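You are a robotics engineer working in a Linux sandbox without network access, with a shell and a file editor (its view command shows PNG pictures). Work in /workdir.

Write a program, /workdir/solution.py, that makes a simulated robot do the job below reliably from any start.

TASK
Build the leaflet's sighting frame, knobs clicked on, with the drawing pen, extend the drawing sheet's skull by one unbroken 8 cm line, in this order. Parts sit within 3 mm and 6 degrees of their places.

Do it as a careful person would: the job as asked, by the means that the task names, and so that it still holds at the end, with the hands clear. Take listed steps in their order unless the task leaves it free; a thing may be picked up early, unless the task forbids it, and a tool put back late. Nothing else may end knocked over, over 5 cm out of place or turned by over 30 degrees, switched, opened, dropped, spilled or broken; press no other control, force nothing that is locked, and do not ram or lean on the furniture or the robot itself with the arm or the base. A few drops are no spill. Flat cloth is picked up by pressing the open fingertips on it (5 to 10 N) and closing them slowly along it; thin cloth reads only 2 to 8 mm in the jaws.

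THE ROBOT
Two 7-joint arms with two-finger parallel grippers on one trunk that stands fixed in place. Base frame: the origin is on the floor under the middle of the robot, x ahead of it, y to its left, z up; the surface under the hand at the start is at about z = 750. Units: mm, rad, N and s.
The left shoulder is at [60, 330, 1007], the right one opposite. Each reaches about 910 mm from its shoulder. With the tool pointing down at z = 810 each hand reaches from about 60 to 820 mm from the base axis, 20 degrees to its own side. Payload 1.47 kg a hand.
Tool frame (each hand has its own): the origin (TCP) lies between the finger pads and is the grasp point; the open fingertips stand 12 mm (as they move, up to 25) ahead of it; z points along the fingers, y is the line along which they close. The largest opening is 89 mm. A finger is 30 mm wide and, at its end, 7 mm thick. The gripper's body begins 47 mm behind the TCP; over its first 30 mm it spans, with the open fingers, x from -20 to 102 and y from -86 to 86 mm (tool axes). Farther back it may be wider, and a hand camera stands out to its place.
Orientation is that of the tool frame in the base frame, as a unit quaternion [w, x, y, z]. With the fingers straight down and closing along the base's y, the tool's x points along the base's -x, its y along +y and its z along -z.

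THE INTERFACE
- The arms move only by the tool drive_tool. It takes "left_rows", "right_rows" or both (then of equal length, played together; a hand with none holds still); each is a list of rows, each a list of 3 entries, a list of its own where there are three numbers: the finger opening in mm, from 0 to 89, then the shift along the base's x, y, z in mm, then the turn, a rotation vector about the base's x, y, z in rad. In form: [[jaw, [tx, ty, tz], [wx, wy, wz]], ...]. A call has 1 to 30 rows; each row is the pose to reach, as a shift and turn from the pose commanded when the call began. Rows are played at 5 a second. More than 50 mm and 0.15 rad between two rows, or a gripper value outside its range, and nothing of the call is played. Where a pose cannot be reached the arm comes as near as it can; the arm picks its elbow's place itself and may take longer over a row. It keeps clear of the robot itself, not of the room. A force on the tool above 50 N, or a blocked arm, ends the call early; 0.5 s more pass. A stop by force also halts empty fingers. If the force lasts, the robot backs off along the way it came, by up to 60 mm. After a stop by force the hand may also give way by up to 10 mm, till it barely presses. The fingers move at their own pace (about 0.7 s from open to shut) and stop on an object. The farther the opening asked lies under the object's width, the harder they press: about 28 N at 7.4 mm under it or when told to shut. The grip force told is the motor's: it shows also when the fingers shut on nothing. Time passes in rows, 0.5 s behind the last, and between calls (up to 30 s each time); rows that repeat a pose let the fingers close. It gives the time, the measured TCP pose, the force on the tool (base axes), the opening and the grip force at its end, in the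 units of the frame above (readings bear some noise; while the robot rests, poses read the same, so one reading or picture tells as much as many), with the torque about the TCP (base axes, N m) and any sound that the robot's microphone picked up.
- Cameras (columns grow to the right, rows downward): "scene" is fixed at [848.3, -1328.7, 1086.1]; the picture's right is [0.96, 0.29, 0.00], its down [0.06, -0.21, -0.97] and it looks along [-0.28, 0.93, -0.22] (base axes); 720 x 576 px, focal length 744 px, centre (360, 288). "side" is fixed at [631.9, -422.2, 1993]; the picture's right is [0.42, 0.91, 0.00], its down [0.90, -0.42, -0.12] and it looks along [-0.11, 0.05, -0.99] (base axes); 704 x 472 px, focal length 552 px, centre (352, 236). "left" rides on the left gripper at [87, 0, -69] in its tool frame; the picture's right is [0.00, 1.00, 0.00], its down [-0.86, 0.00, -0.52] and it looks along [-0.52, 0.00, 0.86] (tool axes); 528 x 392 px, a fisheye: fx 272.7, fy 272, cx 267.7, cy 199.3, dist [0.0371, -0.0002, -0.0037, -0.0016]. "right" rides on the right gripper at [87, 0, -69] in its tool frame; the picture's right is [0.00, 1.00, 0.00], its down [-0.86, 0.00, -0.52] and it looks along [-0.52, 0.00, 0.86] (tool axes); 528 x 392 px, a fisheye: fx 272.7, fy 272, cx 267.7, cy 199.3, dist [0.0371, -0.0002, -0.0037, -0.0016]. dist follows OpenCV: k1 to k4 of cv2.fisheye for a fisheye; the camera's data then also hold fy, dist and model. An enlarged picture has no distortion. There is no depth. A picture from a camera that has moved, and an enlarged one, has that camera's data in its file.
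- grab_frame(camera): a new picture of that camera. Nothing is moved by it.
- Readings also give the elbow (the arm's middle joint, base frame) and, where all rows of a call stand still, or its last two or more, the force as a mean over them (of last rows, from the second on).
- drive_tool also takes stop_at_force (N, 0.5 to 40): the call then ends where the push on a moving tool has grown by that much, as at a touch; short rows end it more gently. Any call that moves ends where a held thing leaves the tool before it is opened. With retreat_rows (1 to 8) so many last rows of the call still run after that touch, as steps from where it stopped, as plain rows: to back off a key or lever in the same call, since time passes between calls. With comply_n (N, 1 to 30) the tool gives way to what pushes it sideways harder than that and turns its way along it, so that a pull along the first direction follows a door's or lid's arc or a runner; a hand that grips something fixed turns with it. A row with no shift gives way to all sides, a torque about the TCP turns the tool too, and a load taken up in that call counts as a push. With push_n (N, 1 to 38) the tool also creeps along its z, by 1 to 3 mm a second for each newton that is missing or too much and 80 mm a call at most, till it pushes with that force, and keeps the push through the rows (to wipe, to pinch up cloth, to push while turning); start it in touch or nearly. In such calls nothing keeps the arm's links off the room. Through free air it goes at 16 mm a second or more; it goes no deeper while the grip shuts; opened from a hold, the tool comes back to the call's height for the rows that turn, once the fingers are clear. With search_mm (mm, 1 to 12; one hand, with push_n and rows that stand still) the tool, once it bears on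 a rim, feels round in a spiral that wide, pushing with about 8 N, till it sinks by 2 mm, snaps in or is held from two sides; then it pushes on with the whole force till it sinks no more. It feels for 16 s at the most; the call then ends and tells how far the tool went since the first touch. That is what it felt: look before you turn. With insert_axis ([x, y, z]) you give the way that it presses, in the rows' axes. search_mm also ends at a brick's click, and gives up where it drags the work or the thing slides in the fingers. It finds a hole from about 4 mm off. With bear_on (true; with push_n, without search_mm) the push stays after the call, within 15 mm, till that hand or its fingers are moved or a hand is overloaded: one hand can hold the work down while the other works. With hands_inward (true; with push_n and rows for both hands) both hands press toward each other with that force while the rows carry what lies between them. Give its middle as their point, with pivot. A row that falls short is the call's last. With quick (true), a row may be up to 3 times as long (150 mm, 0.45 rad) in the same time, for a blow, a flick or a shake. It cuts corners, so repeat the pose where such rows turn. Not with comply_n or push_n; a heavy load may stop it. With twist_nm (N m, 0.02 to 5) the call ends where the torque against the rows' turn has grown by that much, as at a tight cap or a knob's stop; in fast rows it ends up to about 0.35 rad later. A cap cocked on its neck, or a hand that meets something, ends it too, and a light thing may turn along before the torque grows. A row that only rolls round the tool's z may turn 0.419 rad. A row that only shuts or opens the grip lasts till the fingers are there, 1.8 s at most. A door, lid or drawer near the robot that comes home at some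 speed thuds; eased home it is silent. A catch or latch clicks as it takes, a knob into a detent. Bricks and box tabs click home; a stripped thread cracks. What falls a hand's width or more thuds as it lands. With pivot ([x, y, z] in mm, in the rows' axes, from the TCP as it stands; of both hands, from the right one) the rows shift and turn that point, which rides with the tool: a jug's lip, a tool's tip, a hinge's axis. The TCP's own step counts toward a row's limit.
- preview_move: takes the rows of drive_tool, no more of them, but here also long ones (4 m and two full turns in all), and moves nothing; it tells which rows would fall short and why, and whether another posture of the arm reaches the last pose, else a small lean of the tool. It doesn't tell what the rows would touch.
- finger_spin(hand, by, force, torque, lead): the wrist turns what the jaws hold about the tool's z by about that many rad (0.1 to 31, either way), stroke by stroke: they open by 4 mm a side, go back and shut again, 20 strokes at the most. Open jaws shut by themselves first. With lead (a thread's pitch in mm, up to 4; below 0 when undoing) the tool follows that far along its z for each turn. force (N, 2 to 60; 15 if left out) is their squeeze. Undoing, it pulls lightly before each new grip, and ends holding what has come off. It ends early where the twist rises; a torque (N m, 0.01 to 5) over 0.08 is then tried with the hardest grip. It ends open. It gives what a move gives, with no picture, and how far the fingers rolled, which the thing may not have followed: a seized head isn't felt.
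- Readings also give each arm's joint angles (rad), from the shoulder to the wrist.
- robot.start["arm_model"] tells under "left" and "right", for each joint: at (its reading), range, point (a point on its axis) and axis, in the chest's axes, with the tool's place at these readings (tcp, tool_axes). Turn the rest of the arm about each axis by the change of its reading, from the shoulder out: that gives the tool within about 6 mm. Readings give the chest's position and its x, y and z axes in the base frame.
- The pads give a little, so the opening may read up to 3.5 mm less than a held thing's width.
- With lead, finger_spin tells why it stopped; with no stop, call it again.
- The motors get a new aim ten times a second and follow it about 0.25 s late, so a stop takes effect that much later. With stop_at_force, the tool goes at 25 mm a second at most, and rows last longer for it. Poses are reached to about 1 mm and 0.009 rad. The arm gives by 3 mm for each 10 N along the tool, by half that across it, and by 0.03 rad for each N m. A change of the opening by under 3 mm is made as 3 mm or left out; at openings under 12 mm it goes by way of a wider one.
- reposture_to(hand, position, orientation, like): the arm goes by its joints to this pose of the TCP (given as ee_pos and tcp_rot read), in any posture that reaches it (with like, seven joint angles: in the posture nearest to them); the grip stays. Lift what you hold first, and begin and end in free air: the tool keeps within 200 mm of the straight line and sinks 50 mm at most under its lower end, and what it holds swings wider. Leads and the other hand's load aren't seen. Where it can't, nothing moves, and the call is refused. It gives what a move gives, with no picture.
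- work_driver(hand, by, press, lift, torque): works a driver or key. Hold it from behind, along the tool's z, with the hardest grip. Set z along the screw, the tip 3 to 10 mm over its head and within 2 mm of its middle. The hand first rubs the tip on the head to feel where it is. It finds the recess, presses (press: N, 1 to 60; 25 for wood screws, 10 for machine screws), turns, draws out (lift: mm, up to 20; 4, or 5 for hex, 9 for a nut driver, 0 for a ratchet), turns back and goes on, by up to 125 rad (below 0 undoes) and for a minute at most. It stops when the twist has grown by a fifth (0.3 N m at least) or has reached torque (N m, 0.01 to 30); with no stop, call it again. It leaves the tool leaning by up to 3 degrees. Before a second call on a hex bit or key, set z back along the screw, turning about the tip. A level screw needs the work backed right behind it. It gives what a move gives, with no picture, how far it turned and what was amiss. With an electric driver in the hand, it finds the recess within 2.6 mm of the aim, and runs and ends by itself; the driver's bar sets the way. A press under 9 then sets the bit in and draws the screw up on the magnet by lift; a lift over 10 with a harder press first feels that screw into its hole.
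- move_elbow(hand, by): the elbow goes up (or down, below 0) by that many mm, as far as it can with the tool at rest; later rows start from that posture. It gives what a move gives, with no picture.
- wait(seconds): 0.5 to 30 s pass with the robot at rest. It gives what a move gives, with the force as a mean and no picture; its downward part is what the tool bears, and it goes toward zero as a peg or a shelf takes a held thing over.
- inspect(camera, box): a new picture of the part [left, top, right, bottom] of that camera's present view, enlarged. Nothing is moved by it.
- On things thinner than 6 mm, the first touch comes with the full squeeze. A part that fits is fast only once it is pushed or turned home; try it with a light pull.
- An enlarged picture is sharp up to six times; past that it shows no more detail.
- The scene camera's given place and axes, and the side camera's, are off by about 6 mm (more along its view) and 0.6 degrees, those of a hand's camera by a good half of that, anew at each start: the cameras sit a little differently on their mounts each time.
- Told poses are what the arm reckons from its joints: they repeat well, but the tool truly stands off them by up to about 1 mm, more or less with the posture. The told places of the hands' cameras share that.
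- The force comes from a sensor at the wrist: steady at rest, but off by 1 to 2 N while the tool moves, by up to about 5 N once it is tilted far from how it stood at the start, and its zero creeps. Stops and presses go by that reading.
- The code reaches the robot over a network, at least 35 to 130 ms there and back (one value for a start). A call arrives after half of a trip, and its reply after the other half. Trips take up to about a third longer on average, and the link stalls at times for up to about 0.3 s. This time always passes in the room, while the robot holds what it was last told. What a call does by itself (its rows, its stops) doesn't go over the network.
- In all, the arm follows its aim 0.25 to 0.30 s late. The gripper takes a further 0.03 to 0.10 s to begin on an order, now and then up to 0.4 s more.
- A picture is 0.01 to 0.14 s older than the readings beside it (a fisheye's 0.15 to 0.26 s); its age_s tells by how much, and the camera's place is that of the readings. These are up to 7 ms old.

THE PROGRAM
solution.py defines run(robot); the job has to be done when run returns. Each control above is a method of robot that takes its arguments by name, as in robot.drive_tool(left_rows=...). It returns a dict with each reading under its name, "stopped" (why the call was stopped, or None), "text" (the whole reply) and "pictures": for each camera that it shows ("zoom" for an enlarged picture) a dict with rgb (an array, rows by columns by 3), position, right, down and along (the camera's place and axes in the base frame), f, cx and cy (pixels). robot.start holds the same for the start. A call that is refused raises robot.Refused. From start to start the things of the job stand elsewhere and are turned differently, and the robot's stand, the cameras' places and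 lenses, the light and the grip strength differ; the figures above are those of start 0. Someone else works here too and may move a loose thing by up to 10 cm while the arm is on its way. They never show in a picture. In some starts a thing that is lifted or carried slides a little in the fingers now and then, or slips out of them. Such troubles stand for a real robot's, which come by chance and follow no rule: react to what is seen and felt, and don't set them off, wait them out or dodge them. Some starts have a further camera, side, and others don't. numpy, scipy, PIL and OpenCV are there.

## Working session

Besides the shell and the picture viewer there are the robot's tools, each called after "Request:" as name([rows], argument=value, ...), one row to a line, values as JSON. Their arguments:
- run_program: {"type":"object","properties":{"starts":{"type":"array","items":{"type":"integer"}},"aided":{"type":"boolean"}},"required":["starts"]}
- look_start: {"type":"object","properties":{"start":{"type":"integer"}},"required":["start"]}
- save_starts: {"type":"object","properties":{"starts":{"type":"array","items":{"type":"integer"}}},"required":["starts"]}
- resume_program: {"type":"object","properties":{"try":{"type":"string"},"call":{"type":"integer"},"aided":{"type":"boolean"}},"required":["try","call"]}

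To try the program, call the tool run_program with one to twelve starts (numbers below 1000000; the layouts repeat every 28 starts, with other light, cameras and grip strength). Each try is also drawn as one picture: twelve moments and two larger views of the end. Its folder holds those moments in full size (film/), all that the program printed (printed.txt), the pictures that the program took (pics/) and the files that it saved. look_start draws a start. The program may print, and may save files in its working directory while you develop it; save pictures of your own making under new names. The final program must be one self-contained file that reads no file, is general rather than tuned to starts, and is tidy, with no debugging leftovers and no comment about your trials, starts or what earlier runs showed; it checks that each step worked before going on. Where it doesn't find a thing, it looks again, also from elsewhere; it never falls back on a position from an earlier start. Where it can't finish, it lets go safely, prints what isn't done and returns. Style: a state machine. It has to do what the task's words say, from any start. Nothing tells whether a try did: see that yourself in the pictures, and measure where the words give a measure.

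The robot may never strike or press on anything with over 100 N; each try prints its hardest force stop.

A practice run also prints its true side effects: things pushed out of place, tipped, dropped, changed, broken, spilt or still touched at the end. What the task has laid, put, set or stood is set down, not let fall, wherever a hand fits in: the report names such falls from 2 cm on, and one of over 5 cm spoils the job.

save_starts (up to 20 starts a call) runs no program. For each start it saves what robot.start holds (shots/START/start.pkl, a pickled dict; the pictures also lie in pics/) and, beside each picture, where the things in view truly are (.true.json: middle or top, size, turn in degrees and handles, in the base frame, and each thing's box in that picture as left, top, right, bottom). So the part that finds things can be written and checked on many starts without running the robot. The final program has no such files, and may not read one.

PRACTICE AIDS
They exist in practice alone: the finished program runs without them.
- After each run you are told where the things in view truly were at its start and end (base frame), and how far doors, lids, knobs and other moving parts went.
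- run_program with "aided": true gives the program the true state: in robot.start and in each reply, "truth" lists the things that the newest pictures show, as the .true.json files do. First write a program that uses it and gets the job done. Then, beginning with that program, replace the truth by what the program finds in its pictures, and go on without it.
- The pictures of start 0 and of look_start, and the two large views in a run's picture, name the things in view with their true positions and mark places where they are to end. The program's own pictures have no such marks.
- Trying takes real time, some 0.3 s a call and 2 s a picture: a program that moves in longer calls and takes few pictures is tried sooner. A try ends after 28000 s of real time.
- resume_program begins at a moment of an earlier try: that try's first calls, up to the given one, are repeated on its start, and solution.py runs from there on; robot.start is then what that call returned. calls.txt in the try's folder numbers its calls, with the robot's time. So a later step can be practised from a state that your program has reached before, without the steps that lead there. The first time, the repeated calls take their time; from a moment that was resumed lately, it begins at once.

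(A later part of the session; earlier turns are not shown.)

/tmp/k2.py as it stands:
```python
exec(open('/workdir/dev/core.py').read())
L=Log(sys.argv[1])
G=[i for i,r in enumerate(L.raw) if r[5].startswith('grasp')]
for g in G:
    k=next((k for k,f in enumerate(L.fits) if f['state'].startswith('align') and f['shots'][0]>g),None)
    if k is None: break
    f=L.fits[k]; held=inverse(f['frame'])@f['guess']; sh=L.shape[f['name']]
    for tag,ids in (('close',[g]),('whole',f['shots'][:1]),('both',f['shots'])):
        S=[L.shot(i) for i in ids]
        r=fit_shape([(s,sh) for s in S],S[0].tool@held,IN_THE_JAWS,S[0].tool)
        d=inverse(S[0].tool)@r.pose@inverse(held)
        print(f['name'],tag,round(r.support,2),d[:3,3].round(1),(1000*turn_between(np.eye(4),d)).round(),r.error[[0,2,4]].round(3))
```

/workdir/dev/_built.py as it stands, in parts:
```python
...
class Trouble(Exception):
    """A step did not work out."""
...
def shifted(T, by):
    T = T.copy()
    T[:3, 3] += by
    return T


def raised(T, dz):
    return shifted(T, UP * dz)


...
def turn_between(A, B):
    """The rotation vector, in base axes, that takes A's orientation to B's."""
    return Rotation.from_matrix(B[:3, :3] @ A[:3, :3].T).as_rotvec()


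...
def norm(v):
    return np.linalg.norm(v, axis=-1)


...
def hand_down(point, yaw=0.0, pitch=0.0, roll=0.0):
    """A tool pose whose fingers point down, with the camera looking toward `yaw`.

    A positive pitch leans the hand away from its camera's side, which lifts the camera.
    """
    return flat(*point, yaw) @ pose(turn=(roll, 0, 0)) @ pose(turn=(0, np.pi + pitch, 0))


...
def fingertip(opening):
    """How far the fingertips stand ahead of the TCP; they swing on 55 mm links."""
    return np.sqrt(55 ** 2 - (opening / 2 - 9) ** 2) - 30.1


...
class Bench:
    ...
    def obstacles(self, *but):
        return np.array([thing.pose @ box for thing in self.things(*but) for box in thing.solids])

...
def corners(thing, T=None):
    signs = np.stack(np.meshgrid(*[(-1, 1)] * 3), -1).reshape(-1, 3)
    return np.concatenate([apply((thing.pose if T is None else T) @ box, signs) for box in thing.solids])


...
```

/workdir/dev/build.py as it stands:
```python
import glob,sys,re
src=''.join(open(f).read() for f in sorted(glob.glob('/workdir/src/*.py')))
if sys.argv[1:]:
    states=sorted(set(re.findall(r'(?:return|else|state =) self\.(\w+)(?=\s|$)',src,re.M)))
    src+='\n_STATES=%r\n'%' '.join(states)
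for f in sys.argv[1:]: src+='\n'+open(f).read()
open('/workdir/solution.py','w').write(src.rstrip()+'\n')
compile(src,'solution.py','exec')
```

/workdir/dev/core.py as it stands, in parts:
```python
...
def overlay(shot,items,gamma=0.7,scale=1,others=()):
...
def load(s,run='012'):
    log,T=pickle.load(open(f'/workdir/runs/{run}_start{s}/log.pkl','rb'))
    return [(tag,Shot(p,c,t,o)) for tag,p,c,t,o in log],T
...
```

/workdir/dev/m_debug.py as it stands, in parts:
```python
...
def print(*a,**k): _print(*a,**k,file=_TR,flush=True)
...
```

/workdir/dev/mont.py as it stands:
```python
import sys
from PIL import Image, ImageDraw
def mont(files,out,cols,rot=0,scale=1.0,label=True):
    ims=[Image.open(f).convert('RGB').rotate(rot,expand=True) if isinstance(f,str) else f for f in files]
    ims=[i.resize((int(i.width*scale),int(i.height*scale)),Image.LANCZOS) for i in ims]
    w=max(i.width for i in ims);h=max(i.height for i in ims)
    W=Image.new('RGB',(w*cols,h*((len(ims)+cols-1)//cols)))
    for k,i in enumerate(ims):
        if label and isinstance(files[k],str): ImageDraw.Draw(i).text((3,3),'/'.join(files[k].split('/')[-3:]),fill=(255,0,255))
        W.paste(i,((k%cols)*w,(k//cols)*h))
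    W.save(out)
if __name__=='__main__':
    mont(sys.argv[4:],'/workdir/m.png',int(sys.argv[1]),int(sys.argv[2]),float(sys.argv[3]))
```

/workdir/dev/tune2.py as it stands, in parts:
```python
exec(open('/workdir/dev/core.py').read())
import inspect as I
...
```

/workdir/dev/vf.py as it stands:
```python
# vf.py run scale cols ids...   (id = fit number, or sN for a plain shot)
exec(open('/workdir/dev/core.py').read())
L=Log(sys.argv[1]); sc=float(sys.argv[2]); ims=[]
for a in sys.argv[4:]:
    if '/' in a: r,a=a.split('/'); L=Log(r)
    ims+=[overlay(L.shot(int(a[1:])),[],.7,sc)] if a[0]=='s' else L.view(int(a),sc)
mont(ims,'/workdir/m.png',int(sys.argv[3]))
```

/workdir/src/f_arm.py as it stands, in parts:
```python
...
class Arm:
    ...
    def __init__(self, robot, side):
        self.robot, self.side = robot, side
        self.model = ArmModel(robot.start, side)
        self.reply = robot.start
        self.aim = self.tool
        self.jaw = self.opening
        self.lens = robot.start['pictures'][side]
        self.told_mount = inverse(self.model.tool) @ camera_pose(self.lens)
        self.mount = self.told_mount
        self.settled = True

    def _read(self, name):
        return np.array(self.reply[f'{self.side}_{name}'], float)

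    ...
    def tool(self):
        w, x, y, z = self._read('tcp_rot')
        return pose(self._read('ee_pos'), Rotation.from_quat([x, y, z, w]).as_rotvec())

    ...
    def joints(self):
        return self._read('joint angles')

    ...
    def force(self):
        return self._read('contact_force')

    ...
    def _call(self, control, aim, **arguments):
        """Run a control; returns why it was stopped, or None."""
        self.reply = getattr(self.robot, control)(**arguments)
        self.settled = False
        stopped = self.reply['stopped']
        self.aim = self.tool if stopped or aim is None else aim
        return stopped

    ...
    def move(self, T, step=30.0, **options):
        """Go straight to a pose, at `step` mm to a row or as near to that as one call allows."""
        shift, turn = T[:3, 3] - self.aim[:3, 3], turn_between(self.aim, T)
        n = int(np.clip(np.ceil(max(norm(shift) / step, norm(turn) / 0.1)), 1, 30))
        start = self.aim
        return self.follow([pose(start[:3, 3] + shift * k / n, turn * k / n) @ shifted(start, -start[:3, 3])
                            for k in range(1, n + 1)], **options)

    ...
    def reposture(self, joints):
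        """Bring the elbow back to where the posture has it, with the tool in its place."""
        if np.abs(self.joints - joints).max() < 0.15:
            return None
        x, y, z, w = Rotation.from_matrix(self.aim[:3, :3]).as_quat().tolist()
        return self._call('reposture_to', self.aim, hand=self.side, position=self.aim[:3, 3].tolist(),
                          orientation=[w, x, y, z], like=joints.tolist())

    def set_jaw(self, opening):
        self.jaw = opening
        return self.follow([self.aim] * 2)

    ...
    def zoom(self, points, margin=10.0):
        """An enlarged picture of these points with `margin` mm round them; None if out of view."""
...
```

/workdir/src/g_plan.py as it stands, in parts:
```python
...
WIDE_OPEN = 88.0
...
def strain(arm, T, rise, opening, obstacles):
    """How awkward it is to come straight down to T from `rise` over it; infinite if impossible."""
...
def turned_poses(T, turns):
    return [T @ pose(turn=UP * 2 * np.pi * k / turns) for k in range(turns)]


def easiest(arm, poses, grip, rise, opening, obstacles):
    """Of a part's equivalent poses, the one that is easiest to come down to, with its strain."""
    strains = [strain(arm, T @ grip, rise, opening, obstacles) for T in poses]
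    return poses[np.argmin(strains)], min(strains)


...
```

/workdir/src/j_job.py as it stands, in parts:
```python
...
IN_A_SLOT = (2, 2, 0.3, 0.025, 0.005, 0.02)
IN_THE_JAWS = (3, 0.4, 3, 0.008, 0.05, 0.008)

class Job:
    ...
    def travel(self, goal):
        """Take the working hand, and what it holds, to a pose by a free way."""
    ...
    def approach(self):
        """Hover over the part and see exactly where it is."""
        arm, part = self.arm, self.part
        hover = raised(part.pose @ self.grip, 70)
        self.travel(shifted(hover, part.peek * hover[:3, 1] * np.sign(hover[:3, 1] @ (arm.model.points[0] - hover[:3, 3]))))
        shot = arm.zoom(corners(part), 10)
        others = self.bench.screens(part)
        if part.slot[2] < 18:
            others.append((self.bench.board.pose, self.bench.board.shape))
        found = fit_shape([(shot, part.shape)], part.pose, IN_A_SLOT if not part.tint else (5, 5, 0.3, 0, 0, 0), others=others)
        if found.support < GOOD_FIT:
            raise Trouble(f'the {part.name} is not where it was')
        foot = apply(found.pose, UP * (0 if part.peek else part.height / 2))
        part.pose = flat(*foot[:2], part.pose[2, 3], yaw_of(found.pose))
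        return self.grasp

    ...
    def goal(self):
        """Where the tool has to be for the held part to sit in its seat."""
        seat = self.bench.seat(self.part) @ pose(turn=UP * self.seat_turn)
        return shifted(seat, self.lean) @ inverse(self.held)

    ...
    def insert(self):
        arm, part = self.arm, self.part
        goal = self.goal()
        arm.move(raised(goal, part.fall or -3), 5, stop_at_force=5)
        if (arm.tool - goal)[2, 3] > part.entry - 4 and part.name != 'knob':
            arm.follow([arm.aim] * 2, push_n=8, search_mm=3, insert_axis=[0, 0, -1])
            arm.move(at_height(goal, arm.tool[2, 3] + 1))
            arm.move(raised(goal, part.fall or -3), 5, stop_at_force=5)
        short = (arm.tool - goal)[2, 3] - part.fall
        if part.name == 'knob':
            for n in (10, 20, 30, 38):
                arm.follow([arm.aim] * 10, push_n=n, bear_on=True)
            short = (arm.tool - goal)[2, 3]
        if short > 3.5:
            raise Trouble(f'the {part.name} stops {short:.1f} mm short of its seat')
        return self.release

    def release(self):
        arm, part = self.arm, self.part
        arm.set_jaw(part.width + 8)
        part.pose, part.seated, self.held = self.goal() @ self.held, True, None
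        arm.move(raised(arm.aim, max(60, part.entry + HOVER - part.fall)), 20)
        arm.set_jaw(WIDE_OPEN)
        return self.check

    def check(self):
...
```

Request:
run_program(starts=[0])

```text
start 0: the program ran to its end; ended at 400 s after 261 calls; force stops 0; side effects: none; picture: runs/019_start0/film.png
truly, at the start (base frame, mm): frame base middle [391.0, -287.0, 761.0], turned 0.0 degrees; grooved post middle [463.0, 27.0, 836.0], turned -79.0 degrees; grooved post middle [477.0, -47.0, 836.0], turned -79.0 degrees; bottom rail middle [304.0, 144.0, 778.0], turned -79.0 degrees; grid pane middle [436.0, 164.0, 806.0], turned -79.0 degrees; top rail middle [370.0, 146.0, 780.0], turned -79.0 degrees; sight rod middle [402.0, 0.0, 790.0], turned -79.0 degrees; sight sleeve middle [464.0, -183.0, 770.0], turned -40.0 degrees; peep sight middle [305.0, 32.0, 792.0], turned -79.0 degrees; post knob middle [330.0, -24.0, 778.0], turned -79.0 degrees; post knob middle [341.0, -83.0, 778.0], turned -79.0 degrees; drawing pen middle [697.0, -75.0, 756.0], turned -173.0 degrees; drawing sheet middle [700.0, -204.0, 750.0], its own corners [[552.0, 1.0, 750.0], [550.0, -410.0, 758.0], [848.0, -410.0, 754.0], [848.0, 10.0, 754.0]], 100% lying open; frame board middle [375.0, 66.0, 764.0], turned -79.0 degrees; pen cap middle [690.0, -16.0, 758.0], turned -173.0 degrees; brown wrapping paper middle [674.0, 253.0, 752.0], its own corners [[553.0, 365.0, 750.0], [608.0, 141.0, 752.0], [800.0, 129.0, 753.0], [740.0, 434.0, 756.0]], 100% lying open
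truly, at the end (base frame, mm): frame base middle [391.0, -287.0, 761.0], turned 0.0 degrees; grooved post middle [471.0, -238.0, 836.0], turned 0.0 degrees; grooved post middle [311.0, -239.0, 836.0], turned 0.0 degrees; bottom rail middle [391.0, -238.0, 782.0], turned 0.0 degrees; grid pane middle [391.0, -239.0, 844.0], turned -180.0 degrees; top rail middle [391.0, -238.0, 902.0], turned -180.0 degrees; sight rod middle [425.0, -145.0, 758.0], turned 93.0 degrees; sight sleeve middle [507.0, -184.0, 759.0], turned -95.0 degrees; peep sight middle [305.0, 32.0, 792.0], turned -79.0 degrees; post knob middle [313.0, -240.0, 921.0], turned 146.0 degrees; post knob middle [471.0, -238.0, 917.0], turned 90.0 degrees; drawing pen middle [697.0, -75.0, 756.0], turned -173.0 degrees; drawing sheet middle [700.0, -204.0, 750.0], its own corners [[552.0, 1.0, 750.0], [550.0, -410.0, 758.0], [848.0, -410.0, 754.0], [848.0, 10.0, 754.0]], 100% lying open; frame board middle [375.0, 66.0, 764.0], turned -79.0 degrees; pen cap middle [690.0, -16.0, 758.0], turned -173.0 degrees
SUMMARY seated 7 calls 261 events ['261:the right arm was stopped on its way: stopped in row 5 (right hand): the held thing left the tool; the commanded pose is now the measured one']
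```

```bash
cd /workdir; grep -c drift runs/019_start0/trace.txt; dev/pl 019 'align knob' | cut -c1-200 | grep -v '{*j[0-9]* \[0.0 0.0 0.0\] ->'
```

```text
1
 == align knob
 fit#38 knob s=0.63 d=[-0.0 -0.1 -1.4] r=[-2 -4 -0] at=[311.3 -238.0 931.1]
 fit#39 base s=0.60 d=[0.2 -0.4 0.0] r=[0 -0 -6] at=[392.1 -285.8 750.0]
 fit#40 post s=0.72 d=[0.8 0.2 0.1] r=[-1 0 0] at=[311.2 -238.1 754.1]
 208 t315 drive r n2 j0 [-0.8 -0.3 -11.3] -> [310.7 -238.2 945.9] F[0.3 0.1 0.0] w19.5 g28 
 == insert knob
 209 t316 drive r n4 j0 [0.0 0.0 -17.0] {sf: 5} -> [310.2 -238.2 935.5] F[0.0 0.2 0.7] w19.5 g28 STOP 4 (right) FORCE 
 210 t319 drive r n10 j0 [0.0 0.0 0.0] {'push_n': 10, 'bear_on': True} -> [312.2 -237.8 935.4] F[-0.4 0.0 9.1] w19.5 g28 
 211 t321 drive r n10 j0 [0.0 0.0 0.0] {'push_n': 20, 'bear_on': True} -> [314.2 -236.9 932.5] F[-0.4 -0.2 19.6] w19.1 g27 
 212 t324 drive r n10 j0 [0.0 0.0 0.0] {'push_n': 30, 'bear_on': True} -> [315.6 -236.8 932.2] F[-1.4 -0.3 28.4] w18.8 g28 
 213 t327 drive r n10 j0 [0.0 0.0 0.0] {'push_n': 38, 'bear_on': True} -> [316.3 -236.0 931.7] F[-5.6 -0.7 38.3] w18.8 g28 
 == release knob
 215 t329 drive r n3 j28 [0.0 0.0 60.0] -> [310.7 -238.6 960.9] F[-0.1 0.0 0.2] w27.7 g0 STOP 3 (right) the held thing left the tool 
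 == check knob
 fit#41 knob s=0.60 d=[-0.8 -0.7 3.7] r=[5 -14 0] at=[311.3 -237.8 909.3]
 == choose knob
 == approach knob
 224 t345 drive r n2 j88 [0.0 0.0 -60.0] -> [341.1 -82.9 865.2] F[0.1 0.2 0.2] w87.5 g0 
 fit#42 knob s=0.55 d=[0.1 -0.3 0.0] r=[0 -0 0] at=[341.8 -83.0 767.6]
 == grasp knob
 227 t347 drive r n1 j34 [0.2 -0.3 -20.0] -> [341.2 -82.9 845.4] F[-0.1 0.3 0.1] w33.7 g0 
 228 t350 drive r n5 j34 [0.0 0.0 -50.0] {sf: 6} -> [341.5 -83.3 795.4] F[0.0 0.2 0.4] w33.7 g0 
 231 t353 drive r n3 j0 [0.0 0.0 30.0] -> [341.7 -83.4 825.1] F[0.2 0.3 0.0] w19.5 g28 
 == carry knob
 232 t355 drive r n6 j0 [-0.0 -0.0 150.0] -> [341.7 -83.1 976.3] F[0.2 0.2 -0.1] w19.5 g28 
 237 t364 drive r n1 j0 [0.0 0.0 -17.6] -> [472.4 -237.9 958.9] F[-0.2 0.3 0.0] w19.5 g28 
 == align knob
 fit#43 knob s=0.68 d=[0.3 -0.0 -1.3] r=[-1 -2 0] at=[472.5 -237.5 931.6]
 fit#44 base s=0.68 d=[-0.1 0.7 -0.3] r=[1 -0 2] at=[392.0 -285.1 749.7]
 fit#45 post s=0.70 d=[0.5 0.0 0.2] r=[1 0 0] at=[471.3 -236.9 753.9]
 241 t366 drive r n2 j0 [-0.8 -0.1 -11.1] -> [471.5 -238.0 946.4] F[0.1 0.2 0.0] w19.5 g28 
 == insert knob
 242 t368 drive r n4 j0 [0.0 0.0 -17.0] {sf: 5} -> [471.5 -238.0 935.5] F[0.2 0.3 0.9] w19.5 g28 STOP 4 (right) FORCE 
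 243 t370 drive r n10 j0 [0.0 0.0 0.0] {'push_n': 10, 'bear_on': True} -> [473.3 -237.8 935.4] F[-0.8 -0.2 9.7] w19.5 g28 
 244 t373 drive r n10 j0 [0.0 0.0 0.0] {'push_n': 20, 'bear_on': True} -> [475.7 -236.7 932.3] F[-0.5 0.0 18.8] w19.5 g28 
 245 t375 drive r n10 j0 [0.0 0.0 0.0] {'push_n': 30, 'bear_on': True} -> [476.6 -236.7 930.8] F[-2.6 -0.3 29.4] w20.1 g28 {'heard': 'snap'}
 246 t378 drive r n10 j0 [0.0 0.0 0.0] {'push_n': 38, 'bear_on': True} -> [477.6 -236.2 930.8] F[-3.9 -0.6 37.4] w20.1 g28 
 == release knob
 248 t381 drive r n3 j28 [0.0 0.0 60.0] -> [470.7 -237.5 966.1] F[0.2 0.3 0.0] w27.7 g0 
 == check knob
 fit#46 knob s=0.62 d=[-0.6 -0.2 1.5] r=[-0 -9 -0] at=[472.0 -237.5 907.8]
 == choose knob
 == approach sight rod
 fit#47 sight rod s=0.75 d=[0.1 -0.8 -0.2] r=[-4 0 -0] at=[402.8 0.5 753.4]
 == grasp sight rod
 255 t390 drive r n1 j24 [0.3 0.6 -20.0] -> [402.6 0.3 873.7] F[0.2 0.2 0.2] w24.4 g0 
 256 t393 drive r n5 j24 [0.0 0.0 -50.0] {sf: 6} -> [402.7 0.0 824.0] F[0.1 0.4 0.5] w24.4 g0 
 259 t396 drive r n3 j0 [0.0 0.0 30.0] -> [402.5 0.5 854.1] F[-0.2 0.1 -0.5] w9.6 g28 
 == carry sight rod
 260 t398 drive r n5 j0 [-0.1 -0.1 150.0] -> [402.3 0.1 1003.9] F[0.3 0.5 -0.2] w9.6 g28 
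 261 t400 drive r n5 j0 [33.6 -173.7 9.0] -> [435.7 -171.8 1012.8] F[0.2 0.1 0.3] w0.0 g21 STOP 5 (right) the held thing left the tool {'heard': 'thud'}
 !! TROUBLE the right arm was stopped on its way: STOP 5 (right) the held thing left the tool; the commanded pose is now the measured one
```

```bash
cd /workdir; export OMP_NUM_THREADS=1 OPENBLAS_NUM_THREADS=1; python - <<'E'
p='src/f_arm.py'; s=open(p).read()
s=s.replace('''        self.settled = True

    def _read''','''        self.settled = True
        self.sounds = ''

    def _read''')
s=s.replace('''        self.settled = False
        stopped = self.reply['stopped']''','''        self.settled = False
        self.sounds += self.reply.get('heard') or ''
        stopped = self.reply['stopped']''')
open(p,'w').write(s)
p='src/g_plan.py'; s=open(p).read()
s=s.replace("strains = [strain(arm, T @ grip, rise, opening, obstacles) for T in poses]","strains = [strain(arm, T @ grip, rise, opening, obstacles) + 0.03 * norm(turn_between(arm.aim, T @ grip))\n               for T in poses]")
open(p,'w').write(s)
p='src/j_job.py'; s=open(p).read()
old=s[s.index("        if part.name == 'knob':\n            for n in"):s.index("            raise Trouble(f'the {part.name} stops")]
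s=s.replace(old,"        if short > (7 if part.name == 'knob' else 3.5):\n")
s=s.replace('''        goal = self.goal()
        arm.move(raised(goal, part.fall or -3), 5''','''        goal, arm.sounds = self.goal(), ''
        arm.move(raised(goal, part.fall or -3), 5''')
s=s.replace('''        arm.set_jaw(WIDE_OPEN)
        return self.check
''','''        return self.press if part.name == 'knob' else self.check

    def press(self):
        """Push a knob home with the closed fingertips, taking out the arm's sideways give."""
        arm, part = self.arm, self.part
        touch = hand_down((0, 0, part.height + fingertip(0)))
        touch = easiest(arm, turned_poses(part.pose, 16), touch, 30, 0, self.bench.obstacles(part))[0] @ touch
        arm.set_jaw(0)
        self.travel(raised(touch, 12))
        arm.move(raised(touch, -4), 4, stop_at_force=3)
        for _ in range(12):
            if 'snap' in arm.sounds or arm.force[2] > 42:
                break
            aside = (touch - arm.tool)[:2, 3]
            arm.move(shifted(arm.aim, [*aside, -np.clip(0.3 * (46 - arm.force[2]), 1, 3)]))
        arm.move(raised(touch, 40), 4)
        if 'snap' not in arm.sounds:
            raise Trouble('the knob did not click')
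        return self.check
''')
s=s.replace('''        arm, part = self.arm, self.part
        shot = arm.zoom(corners(part), 10)
        others = [*self''','''        arm, part = self.arm, self.part
        arm.set_jaw(WIDE_OPEN)
        shot = arm.zoom(corners(part), 10)
        others = [*self''')
open(p,'w').write(s)
E
grep -A1 'align top' runs/019_start0/trace.txt; python dev/build.py dev/m_debug.py
```

```text
  == align top rail
      fit#33 top rail s=0.82 d=[0.0 0.2 0.1] r=[-1 -5 0] at=[391.7 -238.2 929.8]
```

Request:
run_program(starts=[1,5,6,7])

```text
start 1: the program ran to its end; ended at 429 s after 312 calls; force stops 0; side effects: none; picture: runs/020_start1/film.png
truly, at the start (base frame, mm): frame base middle [399.0, -132.0, 761.0], turned -180.0 degrees; grooved post middle [479.0, 118.0, 836.0], turned -92.0 degrees; grooved post middle [476.0, 43.0, 836.0], turned -92.0 degrees; bottom rail middle [350.0, 268.0, 778.0], turned -92.0 degrees; grid pane middle [483.0, 258.0, 806.0], turned -92.0 degrees; top rail middle [415.0, 255.0, 780.0], turned -92.0 degrees; sight rod middle [414.0, 105.0, 790.0], turned -92.0 degrees; sight sleeve middle [411.0, 40.0, 788.0], turned -92.0 degrees; peep sight middle [326.0, 159.0, 792.0], turned -92.0 degrees; post knob middle [338.0, 98.0, 778.0], turned -92.0 degrees; post knob middle [230.0, -38.0, 760.0], turned -105.0 degrees; drawing pen middle [697.0, 75.0, 756.0], turned -173.0 degrees; drawing sheet middle [700.0, -54.0, 750.0], its own corners [[552.0, 151.0, 750.0], [550.0, -260.0, 758.0], [848.0, -260.0, 754.0], [848.0, 160.0, 754.0]], 100% lying open; frame board middle [402.0, 176.0, 764.0], turned -92.0 degrees; graphite pencil middle [666.0, -323.0, 754.0], turned -2.0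 degrees; frame leaflet middle [350.0, -520.0, 883.0], turned -94.0 degrees
truly, at the end (base frame, mm): frame base middle [399.0, -132.0, 761.0], turned -180.0 degrees; grooved post middle [320.0, -181.0, 836.0], turned -180.0 degrees; grooved post middle [480.0, -180.0, 836.0], turned -180.0 degrees; bottom rail middle [400.0, -180.0, 782.0], turned 0.0 degrees; grid pane middle [399.0, -180.0, 844.0], turned -180.0 degrees; top rail middle [400.0, -180.0, 902.0], turned -180.0 degrees; sight rod middle [399.0, -81.0, 791.0], turned 0.0 degrees; sight sleeve middle [398.0, -81.0, 792.0], turned -90.0 degrees; peep sight middle [398.0, -81.0, 836.0], turned -180.0 degrees; post knob middle [481.0, -180.0, 917.0], turned 136.0 degrees; post knob middle [320.0, -181.0, 917.0], turned -105.0 degrees; drawing pen middle [697.0, 75.0, 756.0], turned -173.0 degrees; drawing sheet middle [700.0, -54.0, 750.0], its own corners [[552.0, 151.0, 750.0], [550.0, -260.0, 758.0], [848.0, -260.0, 754.0], [848.0, 160.0, 754.0]], 100% lying open; frame board middle [401.0, 176.0, 764.0], turned -92.0 degrees; graphite pencil middle [666.0, -323.0, 754.0], turned -2.0 degrees; pen cap middle [690.0, 134.0, 758.0], turned -173.0 degrees
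SUMMARY seated 10 calls 312 events []

start 5: the program ran to its end; ended at 365 s after 255 calls; force stops 0; side effects: sf rod is still touched; picture: runs/020_start5/film.png
truly, at the start (base frame, mm): frame base middle [313.0, -270.0, 761.0], turned -87.0 degrees; grooved post middle [442.0, 28.0, 836.0], turned -95.0 degrees; grooved post middle [436.0, -47.0, 836.0], turned -95.0 degrees; bottom rail middle [320.0, 184.0, 778.0], turned -95.0 degrees; grid pane middle [452.0, 167.0, 806.0], turned -95.0 degrees; top rail middle [384.0, 168.0, 780.0], turned -95.0 degrees; sight rod middle [376.0, 18.0, 790.0], turned -95.0 degrees; sight sleeve middle [434.0, -265.0, 770.0], turned 81.0 degrees; peep sight middle [291.0, 76.0, 792.0], turned -95.0 degrees; post knob middle [301.0, 15.0, 778.0], turned -95.0 degrees; post knob middle [289.0, -145.0, 760.0], turned -179.0 degrees; drawing pen middle [697.0, -25.0, 756.0], turned -173.0 degrees; drawing sheet middle [700.0, -154.0, 750.0], its own corners [[552.0, 51.0, 750.0], [550.0, -360.0, 758.0], [848.0, -360.0, 754.0], [848.0, 60.0, 754.0]], 100% lying open; frame board middle [367.0, 89.0, 764.0], turned -95.0 degrees; pen cap middle [690.0, 34.0, 758.0], turned -173.0 degrees; brown wrapping paper middle [674.0, 303.0, 752.0], its own corners [[553.0, 415.0, 750.0], [608.0, 191.0, 752.0], [800.0, 179.0, 753.0], [740.0, 484.0, 756.0]], 100% lying open
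truly, at the end (base frame, mm): frame base middle [313.0, -270.0, 761.0], turned -87.0 degrees; grooved post middle [366.0, -347.0, 836.0], turned -86.0 degrees; grooved post middle [357.0, -187.0, 836.0], turned -87.0 degrees; bottom rail middle [361.0, -267.0, 782.0], turned -87.0 degrees; grid pane middle [361.0, -268.0, 844.0], turned -87.0 degrees; top rail middle [361.0, -267.0, 902.0], turned -87.0 degrees; sight rod middle [283.0, -249.0, 975.0], turned -108.0 degrees; sight sleeve middle [434.0, -265.0, 770.0], turned 81.0 degrees; peep sight middle [291.0, 76.0, 792.0], turned -95.0 degrees; post knob middle [357.0, -187.0, 917.0], turned -131.0 degrees; post knob middle [366.0, -347.0, 917.0], turned 163.0 degrees; drawing pen middle [697.0, -25.0, 756.0], turned -173.0 degrees; drawing sheet middle [700.0, -154.0, 750.0], its own corners [[552.0, 51.0, 750.0], [550.0, -360.0, 758.0], [848.0, -360.0, 754.0], [848.0, 60.0, 754.0]], 100% lying open; frame leaflet middle [352.0, -631.0, 883.0], turned -95.0 degrees; frame board middle [367.0, 89.0, 764.0], turned -95.0 degrees

start 6: the program ran to its end; ended at 175 s after 107 calls; force stops 0; side effects: none; picture: runs/020_start6/film.png
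truly, at the start (base frame, mm): frame base middle [429.0, -284.0, 761.0], turned -23.0 degrees; grooved post middle [505.0, -6.0, 836.0], turned -97.0 degrees; grooved post middle [496.0, -80.0, 836.0], turned -97.0 degrees; bottom rail middle [389.0, 155.0, 778.0], turned -97.0 degrees; grid pane middle [521.0, 134.0, 806.0], turned -97.0 degrees; top rail middle [453.0, 137.0, 780.0], turned -97.0 degrees; sight rod middle [439.0, -12.0, 790.0], turned -97.0 degrees; sight sleeve middle [282.0, -185.0, 770.0], turned 1.0 degrees; peep sight middle [356.0, 49.0, 792.0], turned -97.0 degrees; post knob middle [363.0, -13.0, 778.0], turned -97.0 degrees; post knob middle [355.0, -72.0, 778.0], turned -97.0 degrees; drawing pen middle [747.0, -75.0, 756.0], turned -173.0 degrees; drawing sheet middle [750.0, -204.0, 750.0], its own corners [[602.0, 1.0, 750.0], [600.0, -410.0, 758.0], [898.0, -410.0, 754.0], [898.0, 10.0, 754.0]], 100% lying open; frame board middle [433.0, 59.0, 764.0], turned -97.0 degrees; frame leaflet middle [394.0, -627.0, 883.0], turned -89.0 degrees
truly, at the end (base frame, mm): frame base middle [429.0, -284.0, 761.0], turned -23.0 degrees; grooved post middle [521.0, -271.0, 836.0], turned 156.0 degrees; grooved post middle [374.0, -208.0, 836.0], turned 157.0 degrees; bottom rail middle [389.0, 157.0, 778.0], turned -98.0 degrees; grid pane middle [521.0, 134.0, 806.0], turned -97.0 degrees; top rail middle [453.0, 137.0, 780.0], turned -97.0 degrees; sight rod middle [439.0, -12.0, 790.0], turned -97.0 degrees; sight sleeve middle [282.0, -185.0, 770.0], turned 1.0 degrees; peep sight middle [356.0, 49.0, 792.0], turned -97.0 degrees; post knob middle [363.0, -13.0, 778.0], turned -97.0 degrees; post knob middle [355.0, -72.0, 778.0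], turned -97.0 degrees; drawing pen middle [747.0, -75.0, 756.0], turned -173.0 degrees; drawing sheet middle [750.0, -204.0, 750.0], its own corners [[602.0, 1.0, 750.0], [600.0, -410.0, 758.0], [898.0, -410.0, 754.0], [898.0, 10.0, 754.0]], 100% lying open; frame board middle [433.0, 59.0, 764.0], turned -97.0 degrees; brown wrapping paper middle [724.0, 253.0, 752.0], its own corners [[603.0, 365.0, 750.0], [658.0, 141.0, 752.0], [850.0, 129.0, 753.0], [790.0, 434.0, 756.0]], 100% lying open; buff packing paper middle [759.0, 258.0, 752.0], its own corners [[639.0, 424.0, 756.0], [644.0, 111.0, 760.0], [874.0, 104.0, 761.0], [879.0, 424.0, 756.0]], 100% lying open
SUMMARY seated 2 calls 107 events ['107:the right arm was stopped on its way: stopped in row 4 (right hand): the held thing left the tool; the commanded pose is now the measured one']

start 7: the program ran to its end; ended at 180 s after 129 calls; force stops 0; side effects: sf pane is still touched; picture: runs/020_start7/film.png
truly, at the start (base frame, mm): frame base middle [425.0, -335.0, 761.0], turned -80.0 degrees; grooved post middle [517.0, -51.0, 836.0], turned -97.0 degrees; grooved post middle [508.0, -125.0, 836.0], turned -97.0 degrees; bottom rail middle [400.0, 110.0, 778.0], turned -97.0 degrees; grid pane middle [532.0, 89.0, 806.0], turned -97.0 degrees; top rail middle [463.0, 92.0, 780.0], turned -97.0 degrees; sight rod middle [450.0, -58.0, 790.0], turned -97.0 degrees; sight sleeve middle [442.0, -122.0, 788.0], turned -97.0 degrees; peep sight middle [367.0, 3.0, 792.0], turned -97.0 degrees; post knob middle [375.0, -58.0, 778.0], turned -97.0 degrees; post knob middle [367.0, -118.0, 778.0], turned -97.0 degrees; drawing pen middle [742.0, -125.0, 756.0], turned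 180.0 degrees; drawing sheet middle [750.0, -254.0, 750.0], its own corners [[602.0, -49.0, 750.0], [600.0, -460.0, 758.0], [898.0, -460.0, 754.0], [898.0, -40.0, 754.0]], 100% lying open; frame board middle [444.0, 14.0, 764.0], turned -97.0 degrees
truly, at the end (base frame, mm): frame base middle [425.0, -335.0, 761.0], turned -80.0 degrees; grooved post middle [486.0, -406.0, 836.0], turned -80.0 degrees; grooved post middle [458.0, -249.0, 836.0], turned -80.0 degrees; bottom rail middle [472.0, -327.0, 782.0], turned -80.0 degrees; grid pane middle [472.0, -329.0, 949.0], turned -80.0 degrees; top rail middle [463.0, 92.0, 780.0], turned -97.0 degrees; sight rod middle [450.0, -58.0, 790.0], turned -97.0 degrees; sight sleeve middle [442.0, -122.0, 788.0], turned -97.0 degrees; peep sight middle [367.0, 3.0, 792.0], turned -97.0 degrees; post knob middle [375.0, -58.0, 778.0], turned -97.0 degrees; post knob middle [367.0, -118.0, 778.0], turned -97.0 degrees; drawing pen middle [742.0, -125.0, 756.0], turned 180.0 degrees; drawing sheet middle [750.0, -254.0, 750.0], its own corners [[602.0, -49.0, 750.0], [600.0, -460.0, 758.0], [898.0, -460.0, 754.0], [898.0, -40.0, 754.0]], 100% lying open; graphite pencil middle [716.0, -523.0, 754.0], turned -2.0 degrees; frame leaflet middle [402.0, -683.0, 883.0], turned -93.0 degrees; dip pen middle [715.0, -577.0, 754.0], turned 95.0 degrees
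SUMMARY seated 3 calls 129 events ['129:the grid pane stops 105.1 mm short of its seat']
```

```bash
cd /workdir; cat dev/pl; echo; tail -9 runs/020_start5/trace.txt | cut -c1-170 | head -3;  grep -n -B6 REFUSED runs/020_start5/trace.txt | cut -c1-170; echo ---; dev/pl 020_start6 'approach bottom' | cut -c1-200; echo ---; dev/pl 020_start7 'approach grid' | cut -c1-200
```

```text
#!/bin/bash
# pl run [from-regex]  : printed log without blank lines
f=$(ls -d /workdir/runs/$1* | head -1); [ -d /workdir/runs/$1 ] && f=/workdir/runs/$1
if [ -n "$2" ]; then sed -n "/$2/,\$p" $f/trace.txt; else cat $f/trace.txt; fi | grep -v '^\s*$' | sed -e "s/'stop_at_force'/sf/; s/ hand): /) /; s/stopped in row/STOP/; s/  */ /g" | cut -c1-${3:-190}

    try: out=fn(**k)
             ~~^^^^^
230-    248 t355 drive l n1 j24 [-0.1 -0.0 -20.0]  -> [376.0 17.5 873.7] F[-0.3 -0.5 -0.6] w23.4 g0  
231-    249 t357 drive l n5 j24 [0.0 0.0 -50.0] {'stop_at_force': 6} -> [376.0 17.8 823.7] F[-0.3 -0.3 -0.3] w23.4 g0  
232-    250 t359 drive l n2 j0 [0.0 0.0 0.0]  -> [376.2 17.6 824.0] F[-0.2 -0.3 0.0] w10.1 g28  
233-    252 t360 drive l n3 j0 [0.0 0.0 30.0]  -> [375.9 17.6 853.9] F[-0.4 -0.2 -0.9] w10.1 g28  
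234-  == carry sight rod
235-    253 t363 drive l n5 j0 [-0.2 0.2 149.9]  -> [376.0 18.0 1003.2] F[-0.5 -0.1 -0.8] w10.1 g28  
236:    REFUSED reposture_to it found no way there; nothing moved
---
 == approach bottom rail
 95 t156 drive r n1 j88 [-0.0 -0.0 25.6] -> [518.9 -271.8 964.0] F[0.1 -0.1 0.5] w87.6 g0 
 99 t164 drive r n3 j88 [0.0 0.0 -90.0] -> [393.4 197.2 873.0] F[0.0 -0.1 0.3] w87.6 g0 
 fit#22 bottom rail s=0.78 d=[-0.4 1.4 0.1] r=[-8 1 -3] at=[389.6 155.9 767.7]
 == grasp bottom rail
 101 t166 drive r n2 j28 [0.0 0.0 0.0] -> [393.6 197.2 873.8] F[-0.2 -0.2 0.4] w27.6 g0 
 102 t167 drive r n1 j28 [1.7 0.2 -20.0] -> [395.2 197.9 853.7] F[-0.5 -0.4 0.1] w27.6 g0 
 103 t170 drive r n5 j28 [0.0 0.0 -50.0] {sf: 6} -> [394.9 197.3 803.7] F[-0.2 -0.3 0.2] w27.6 g0 
 104 t171 drive r n2 j0 [0.0 0.0 0.0] -> [395.0 197.3 803.8] F[-0.1 -0.5 0.3] w13.9 g28 
 106 t173 drive r n3 j0 [0.0 0.0 30.0] -> [394.9 197.2 834.0] F[-0.1 -0.2 0.4] w13.9 g28 
 == carry bottom rail
 107 t174 drive r n5 j0 [-0.2 -0.1 149.9] -> [395.5 197.4 947.6] F[-0.2 -0.3 0.2] w0.0 g23 STOP 4 (right) the held thing left the tool 
 !! TROUBLE the right arm was stopped on its way: STOP 4 (right) the held thing left the tool; the commanded pose is now the measured one
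---
 == approach grid pane
 fit#27 grid pane s=0.51 d=[0.5 0.1 0.3] r=[25 -1 0] at=[532.7 89.0 754.1]
 == grasp grid pane
 114 t162 drive r n2 j18 [0.0 0.0 0.0] -> [481.2 80.2 926.1] F[-0.2 0.0 0.1] w17.6 g0 
 115 t163 drive r n2 j18 [50.0 -6.1 -19.8] -> [531.2 74.3 905.7] F[-0.3 0.3 0.3] w17.6 g0 
 116 t165 drive r n5 j18 [0.0 0.0 -50.0] {sf: 6} -> [530.6 73.9 856.1] F[-0.1 -0.2 0.3] w17.6 g0 
 117 t167 drive r n2 j0 [0.0 0.0 0.0] -> [530.8 73.9 856.2] F[0.6 -0.2 0.5] w3.6 g26 
 119 t169 drive r n3 j0 [0.0 0.0 30.0] -> [530.9 74.2 885.8] F[0.2 0.1 -0.5] w3.6 g26 
 == carry grid pane
 120 t171 drive r n6 j0 [-0.0 -0.0 180.0] -> [530.9 73.9 1065.3] F[0.2 0.1 -1.0] w3.6 g26 
 124 t177 drive r n2 j0 [0.0 -0.0 -33.6] -> [476.0 -343.0 1032.0] F[-0.2 0.1 -0.5] w3.6 g26 
 == align grid pane
 fit#28 grid pane s=0.53 d=[1.7 0.3 2.5] r=[-22 -41 1] at=[476.0 -330.4 927.6]
 fit#29 base s=0.63 d=[0.1 -0.1 0.3] r=[-0 -0 -3] at=[425.4 -336.5 750.3]
 fit#30 post s=0.67 d=[0.4 0.2 0.3] r=[-0 2 0] at=[458.6 -249.3 754.6]
 128 t178 drive r n1 j0 [-0.0 -2.1 -7.3] -> [475.3 -344.5 1025.0] F[0.0 0.2 -0.3] w3.6 g25 
 == insert grid pane
 129 t180 drive r n27 j0 [0.0 0.0 -131.0] {sf: 5} -> [476.2 -344.9 1001.9] F[0.0 0.3 1.2] w3.6 g25 STOP 7 (right) FORCE 
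 !! TROUBLE the grid pane stops 105.1 mm short of its seat
```

```bash
cd /workdir; export OMP_NUM_THREADS=1 OPENBLAS_NUM_THREADS=1; python /tmp/k2.py 020_start7 | tail -3; for s in 1 5; do python /tmp/k2.py 020_start$s | grep -v -e 'post close' -e whole; done; python dev/vf.py 020_start7 0.85 3 s25 28 2>&1 | tail -1
```

```text
grid pane close 0.46 [ 0.6  0.3 -0.5] [-2.  4.  1.] [0.144 0.291 0.007]
grid pane whole 0.53 [1.7 0.4 2.5] [-21. -45.  -0.] [0.142 0.311 0.008]
grid pane both 0.53 [1.7 0.3 2.5] [-22. -41.   1.] [0.035 0.349 0.007]
post both 0.76 [ 0.8  0.  -0.7] [ 2. -6. -1.] [0.377 0.259 0.002]
post both 0.74 [ 0.6  0.1 -0.2] [ 3. -2.  0.] [0.407 0.277 0.003]
bottom rail close 0.74 [-1.3  0.1  2.1] [ 2. 50. -4.] [0.412 0.606 0.009]
bottom rail both 0.63 [0.1 0.2 2.9] [  4. -10.  -5.] [0.321 0.487 0.004]
grid pane close 0.45 [-0.1 -0.1 -0. ] [30. -2.  2.] [0.12  0.209 0.005]
grid pane both 0.53 [-0.  -0.1  0. ] [10.  2.  2.] [0.036 0.191 0.004]
top rail close 0.91 [0.3 0.1 0.1] [-0. -4. -1.] [0.103 0.231 0.003]
top rail both 0.76 [ 0.1 -0.   0.4] [-1. -8. -3.] [0.041 0.152 0.002]
knob close 0.56 [ 2.2 -0.  -1.1] [ -1. -42.  -0.] [0.275 0.143 0.009]
knob both 0.74 [ 2.5  0.1 -1.2] [  1. -46.   0.] [0.19  0.121 0.006]
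knob close 0.61 [ 3.6  0.1 -1.3] [  3. -53.   0.] [0.225 0.145 0.007]
knob both 0.78 [ 3.4  0.1 -1.2] [  3. -48.   0.] [0.174 0.119 0.006]
sight rod close 0.58 [-1.5 -0.   2.5] [ -8. -73.  -1.] [0.556 0.414 0.004]
sight rod both 0.92 [1.8 0.  0.1] [ 0. -1.  0.] [0.388 0.31  0.003]
sight sleeve close 0.74 [ 1.1 -0.2 -0.4] [ -9. -11.  -0.] [0.131 0.111 0.002]
sight sleeve both 0.77 [ 1.1 -0.2 -0.3] [ -7. -11.  -0.] [0.138 0.118 0.002]
peep sight close 0.58 [ 1.   0.1 -1.4] [-1. 17.  0.] [1.746 0.936 0.034]
peep sight both 0.78 [ 1.2  0.  -1.9] [-4. 14.  0.] [1.263 0.565 0.024]
post both 0.85 [ 0.3  0.  -1.3] [-1. -7.  1.] [0.367 0.255 0.002]
post both 0.85 [ 0.6  0.  -0.7] [ 3. -4.  1.] [0.375 0.276 0.002]
bottom rail close 0.76 [ 0.1 -0.   0.2] [  1. -11.   3.] [0.437 0.654 0.008]
bottom rail both 0.64 [-1.4  0.1  2. ] [4. 8. 0.] [0.386 0.523 0.005]
grid pane close 0.4 [0.2 0.2 0.2] [-30.  -4.  -2.] [0.167 0.303 0.008]
grid pane both 0.52 [ 0.4 -0.   0.7] [-7. 14.  1.] [0.044 0.316 0.007]
top rail close 0.89 [-0.2  0.  -0.3] [-0.  2.  1.] [0.101 0.263 0.004]
top rail both 0.83 [-0.1 -0.  -0.3] [-0.  3.  0.] [0.046 0.216 0.003]
knob close 0.62 [ 2.5 -0.1 -1.2] [ -4. -53.  -0.] [0.222 0.128 0.008]
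knob both 0.71 [ 2.3 -0.1 -1.2] [ -2. -47.  -0.] [0.183 0.121 0.006]
knob close 0.77 [ 2.2  0.1 -1.2] [ 13. -48.   0.] [0.25  0.108 0.008]
knob both 0.75 [ 2.2  0.1 -1.2] [ 11. -46.   0.] [0.198 0.1   0.007]
```

View /workdir/m.png

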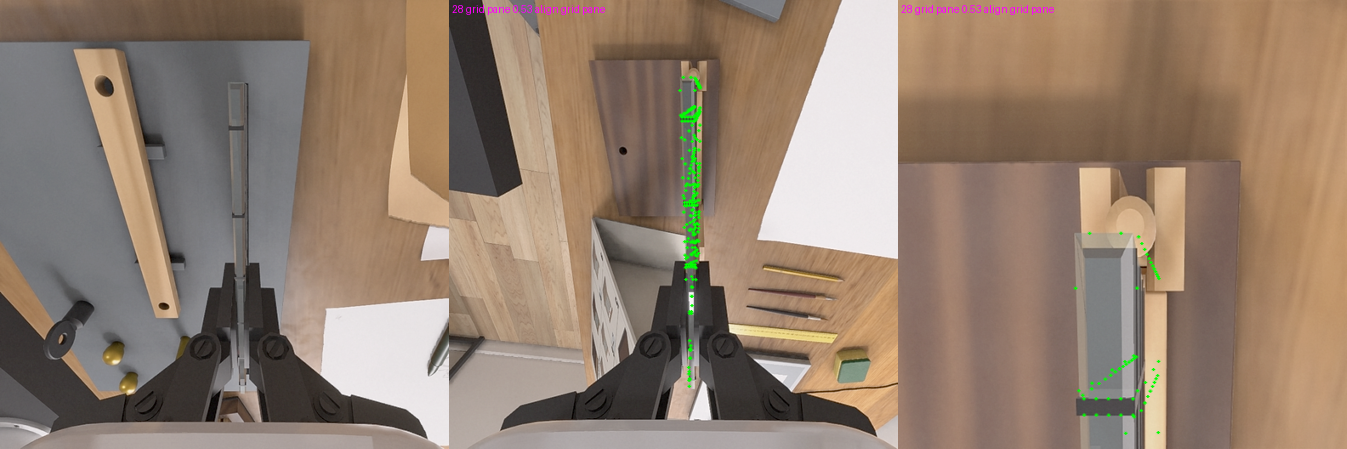

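```bash
cd /workdir; export OMP_NUM_THREADS=1 OPENBLAS_NUM_THREADS=1; python - <<'E'
p='src/j_job.py'; s=open(p).read()
s=s.replace("IN_THE_JAWS = (3, 0.4, 3, 0.008, 0.05, 0.008)","IN_THE_JAWS = (3, 0.15, 3, 0.0012, 0.05, 0.0012)")
open(p,'w').write(s)
p='src/f_arm.py'; s=open(p).read()
s=s.replace('''        return self._call('reposture_to', self.aim, hand=self.side, position=self.aim[:3, 3].tolist(),
                          orientation=[w, x, y, z], like=joints.tolist())
''','''        try:
            return self._call('reposture_to', self.aim, hand=self.side, position=self.aim[:3, 3].tolist(),
                              orientation=[w, x, y, z], like=joints.tolist())
        except self.robot.Refused:
            return None
''')
open(p,'w').write(s)
exec(open('/workdir/dev/core.py').read())
ims=[]
for st in (2,8):
    log,T=load(st)
    for t,sh in log:
        if t in('sheet','pen'): ims.append(overlay(sh,[],1.0,1.2)); print(t,sh.size,sh.tool[:3,3],sh.picture['f'])
    print([(t['name'],t['centre'],t.get('yaw'),t.get('size')) for t in T.values() if 'pen' in t['name'] or 'sheet' in t['name']])
mont(ims,'m.png',2)
E
```

```text
sheet [528 392] [ 599.486 -151.025 1000.194] 272.7
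pen [528 528] [ 599.497 -151.025 1000.207] 919.8
[('drawing pen', [747.0, -25.0, 756.0], -173.0, [12.0, 12.0, 130.0]), ('drawing sheet', [750.0, -154.0, 750.0], None, None)]
sheet [528 392] [ 600.079 -150.486 1000.143] 272.7
pen [528 528] [ 600.089 -150.483 1000.154] 945.7
[('drawing pen', [747.0, -24.0, 756.0], -173.0, [12.0, 12.0, 130.0]), ('drawing sheet', [750.0, -154.0, 750.0], None, None), ('pen cap', [740.0, 34.0, 758.0], -173.0, [16.0, 13.0, 44.0])]
```

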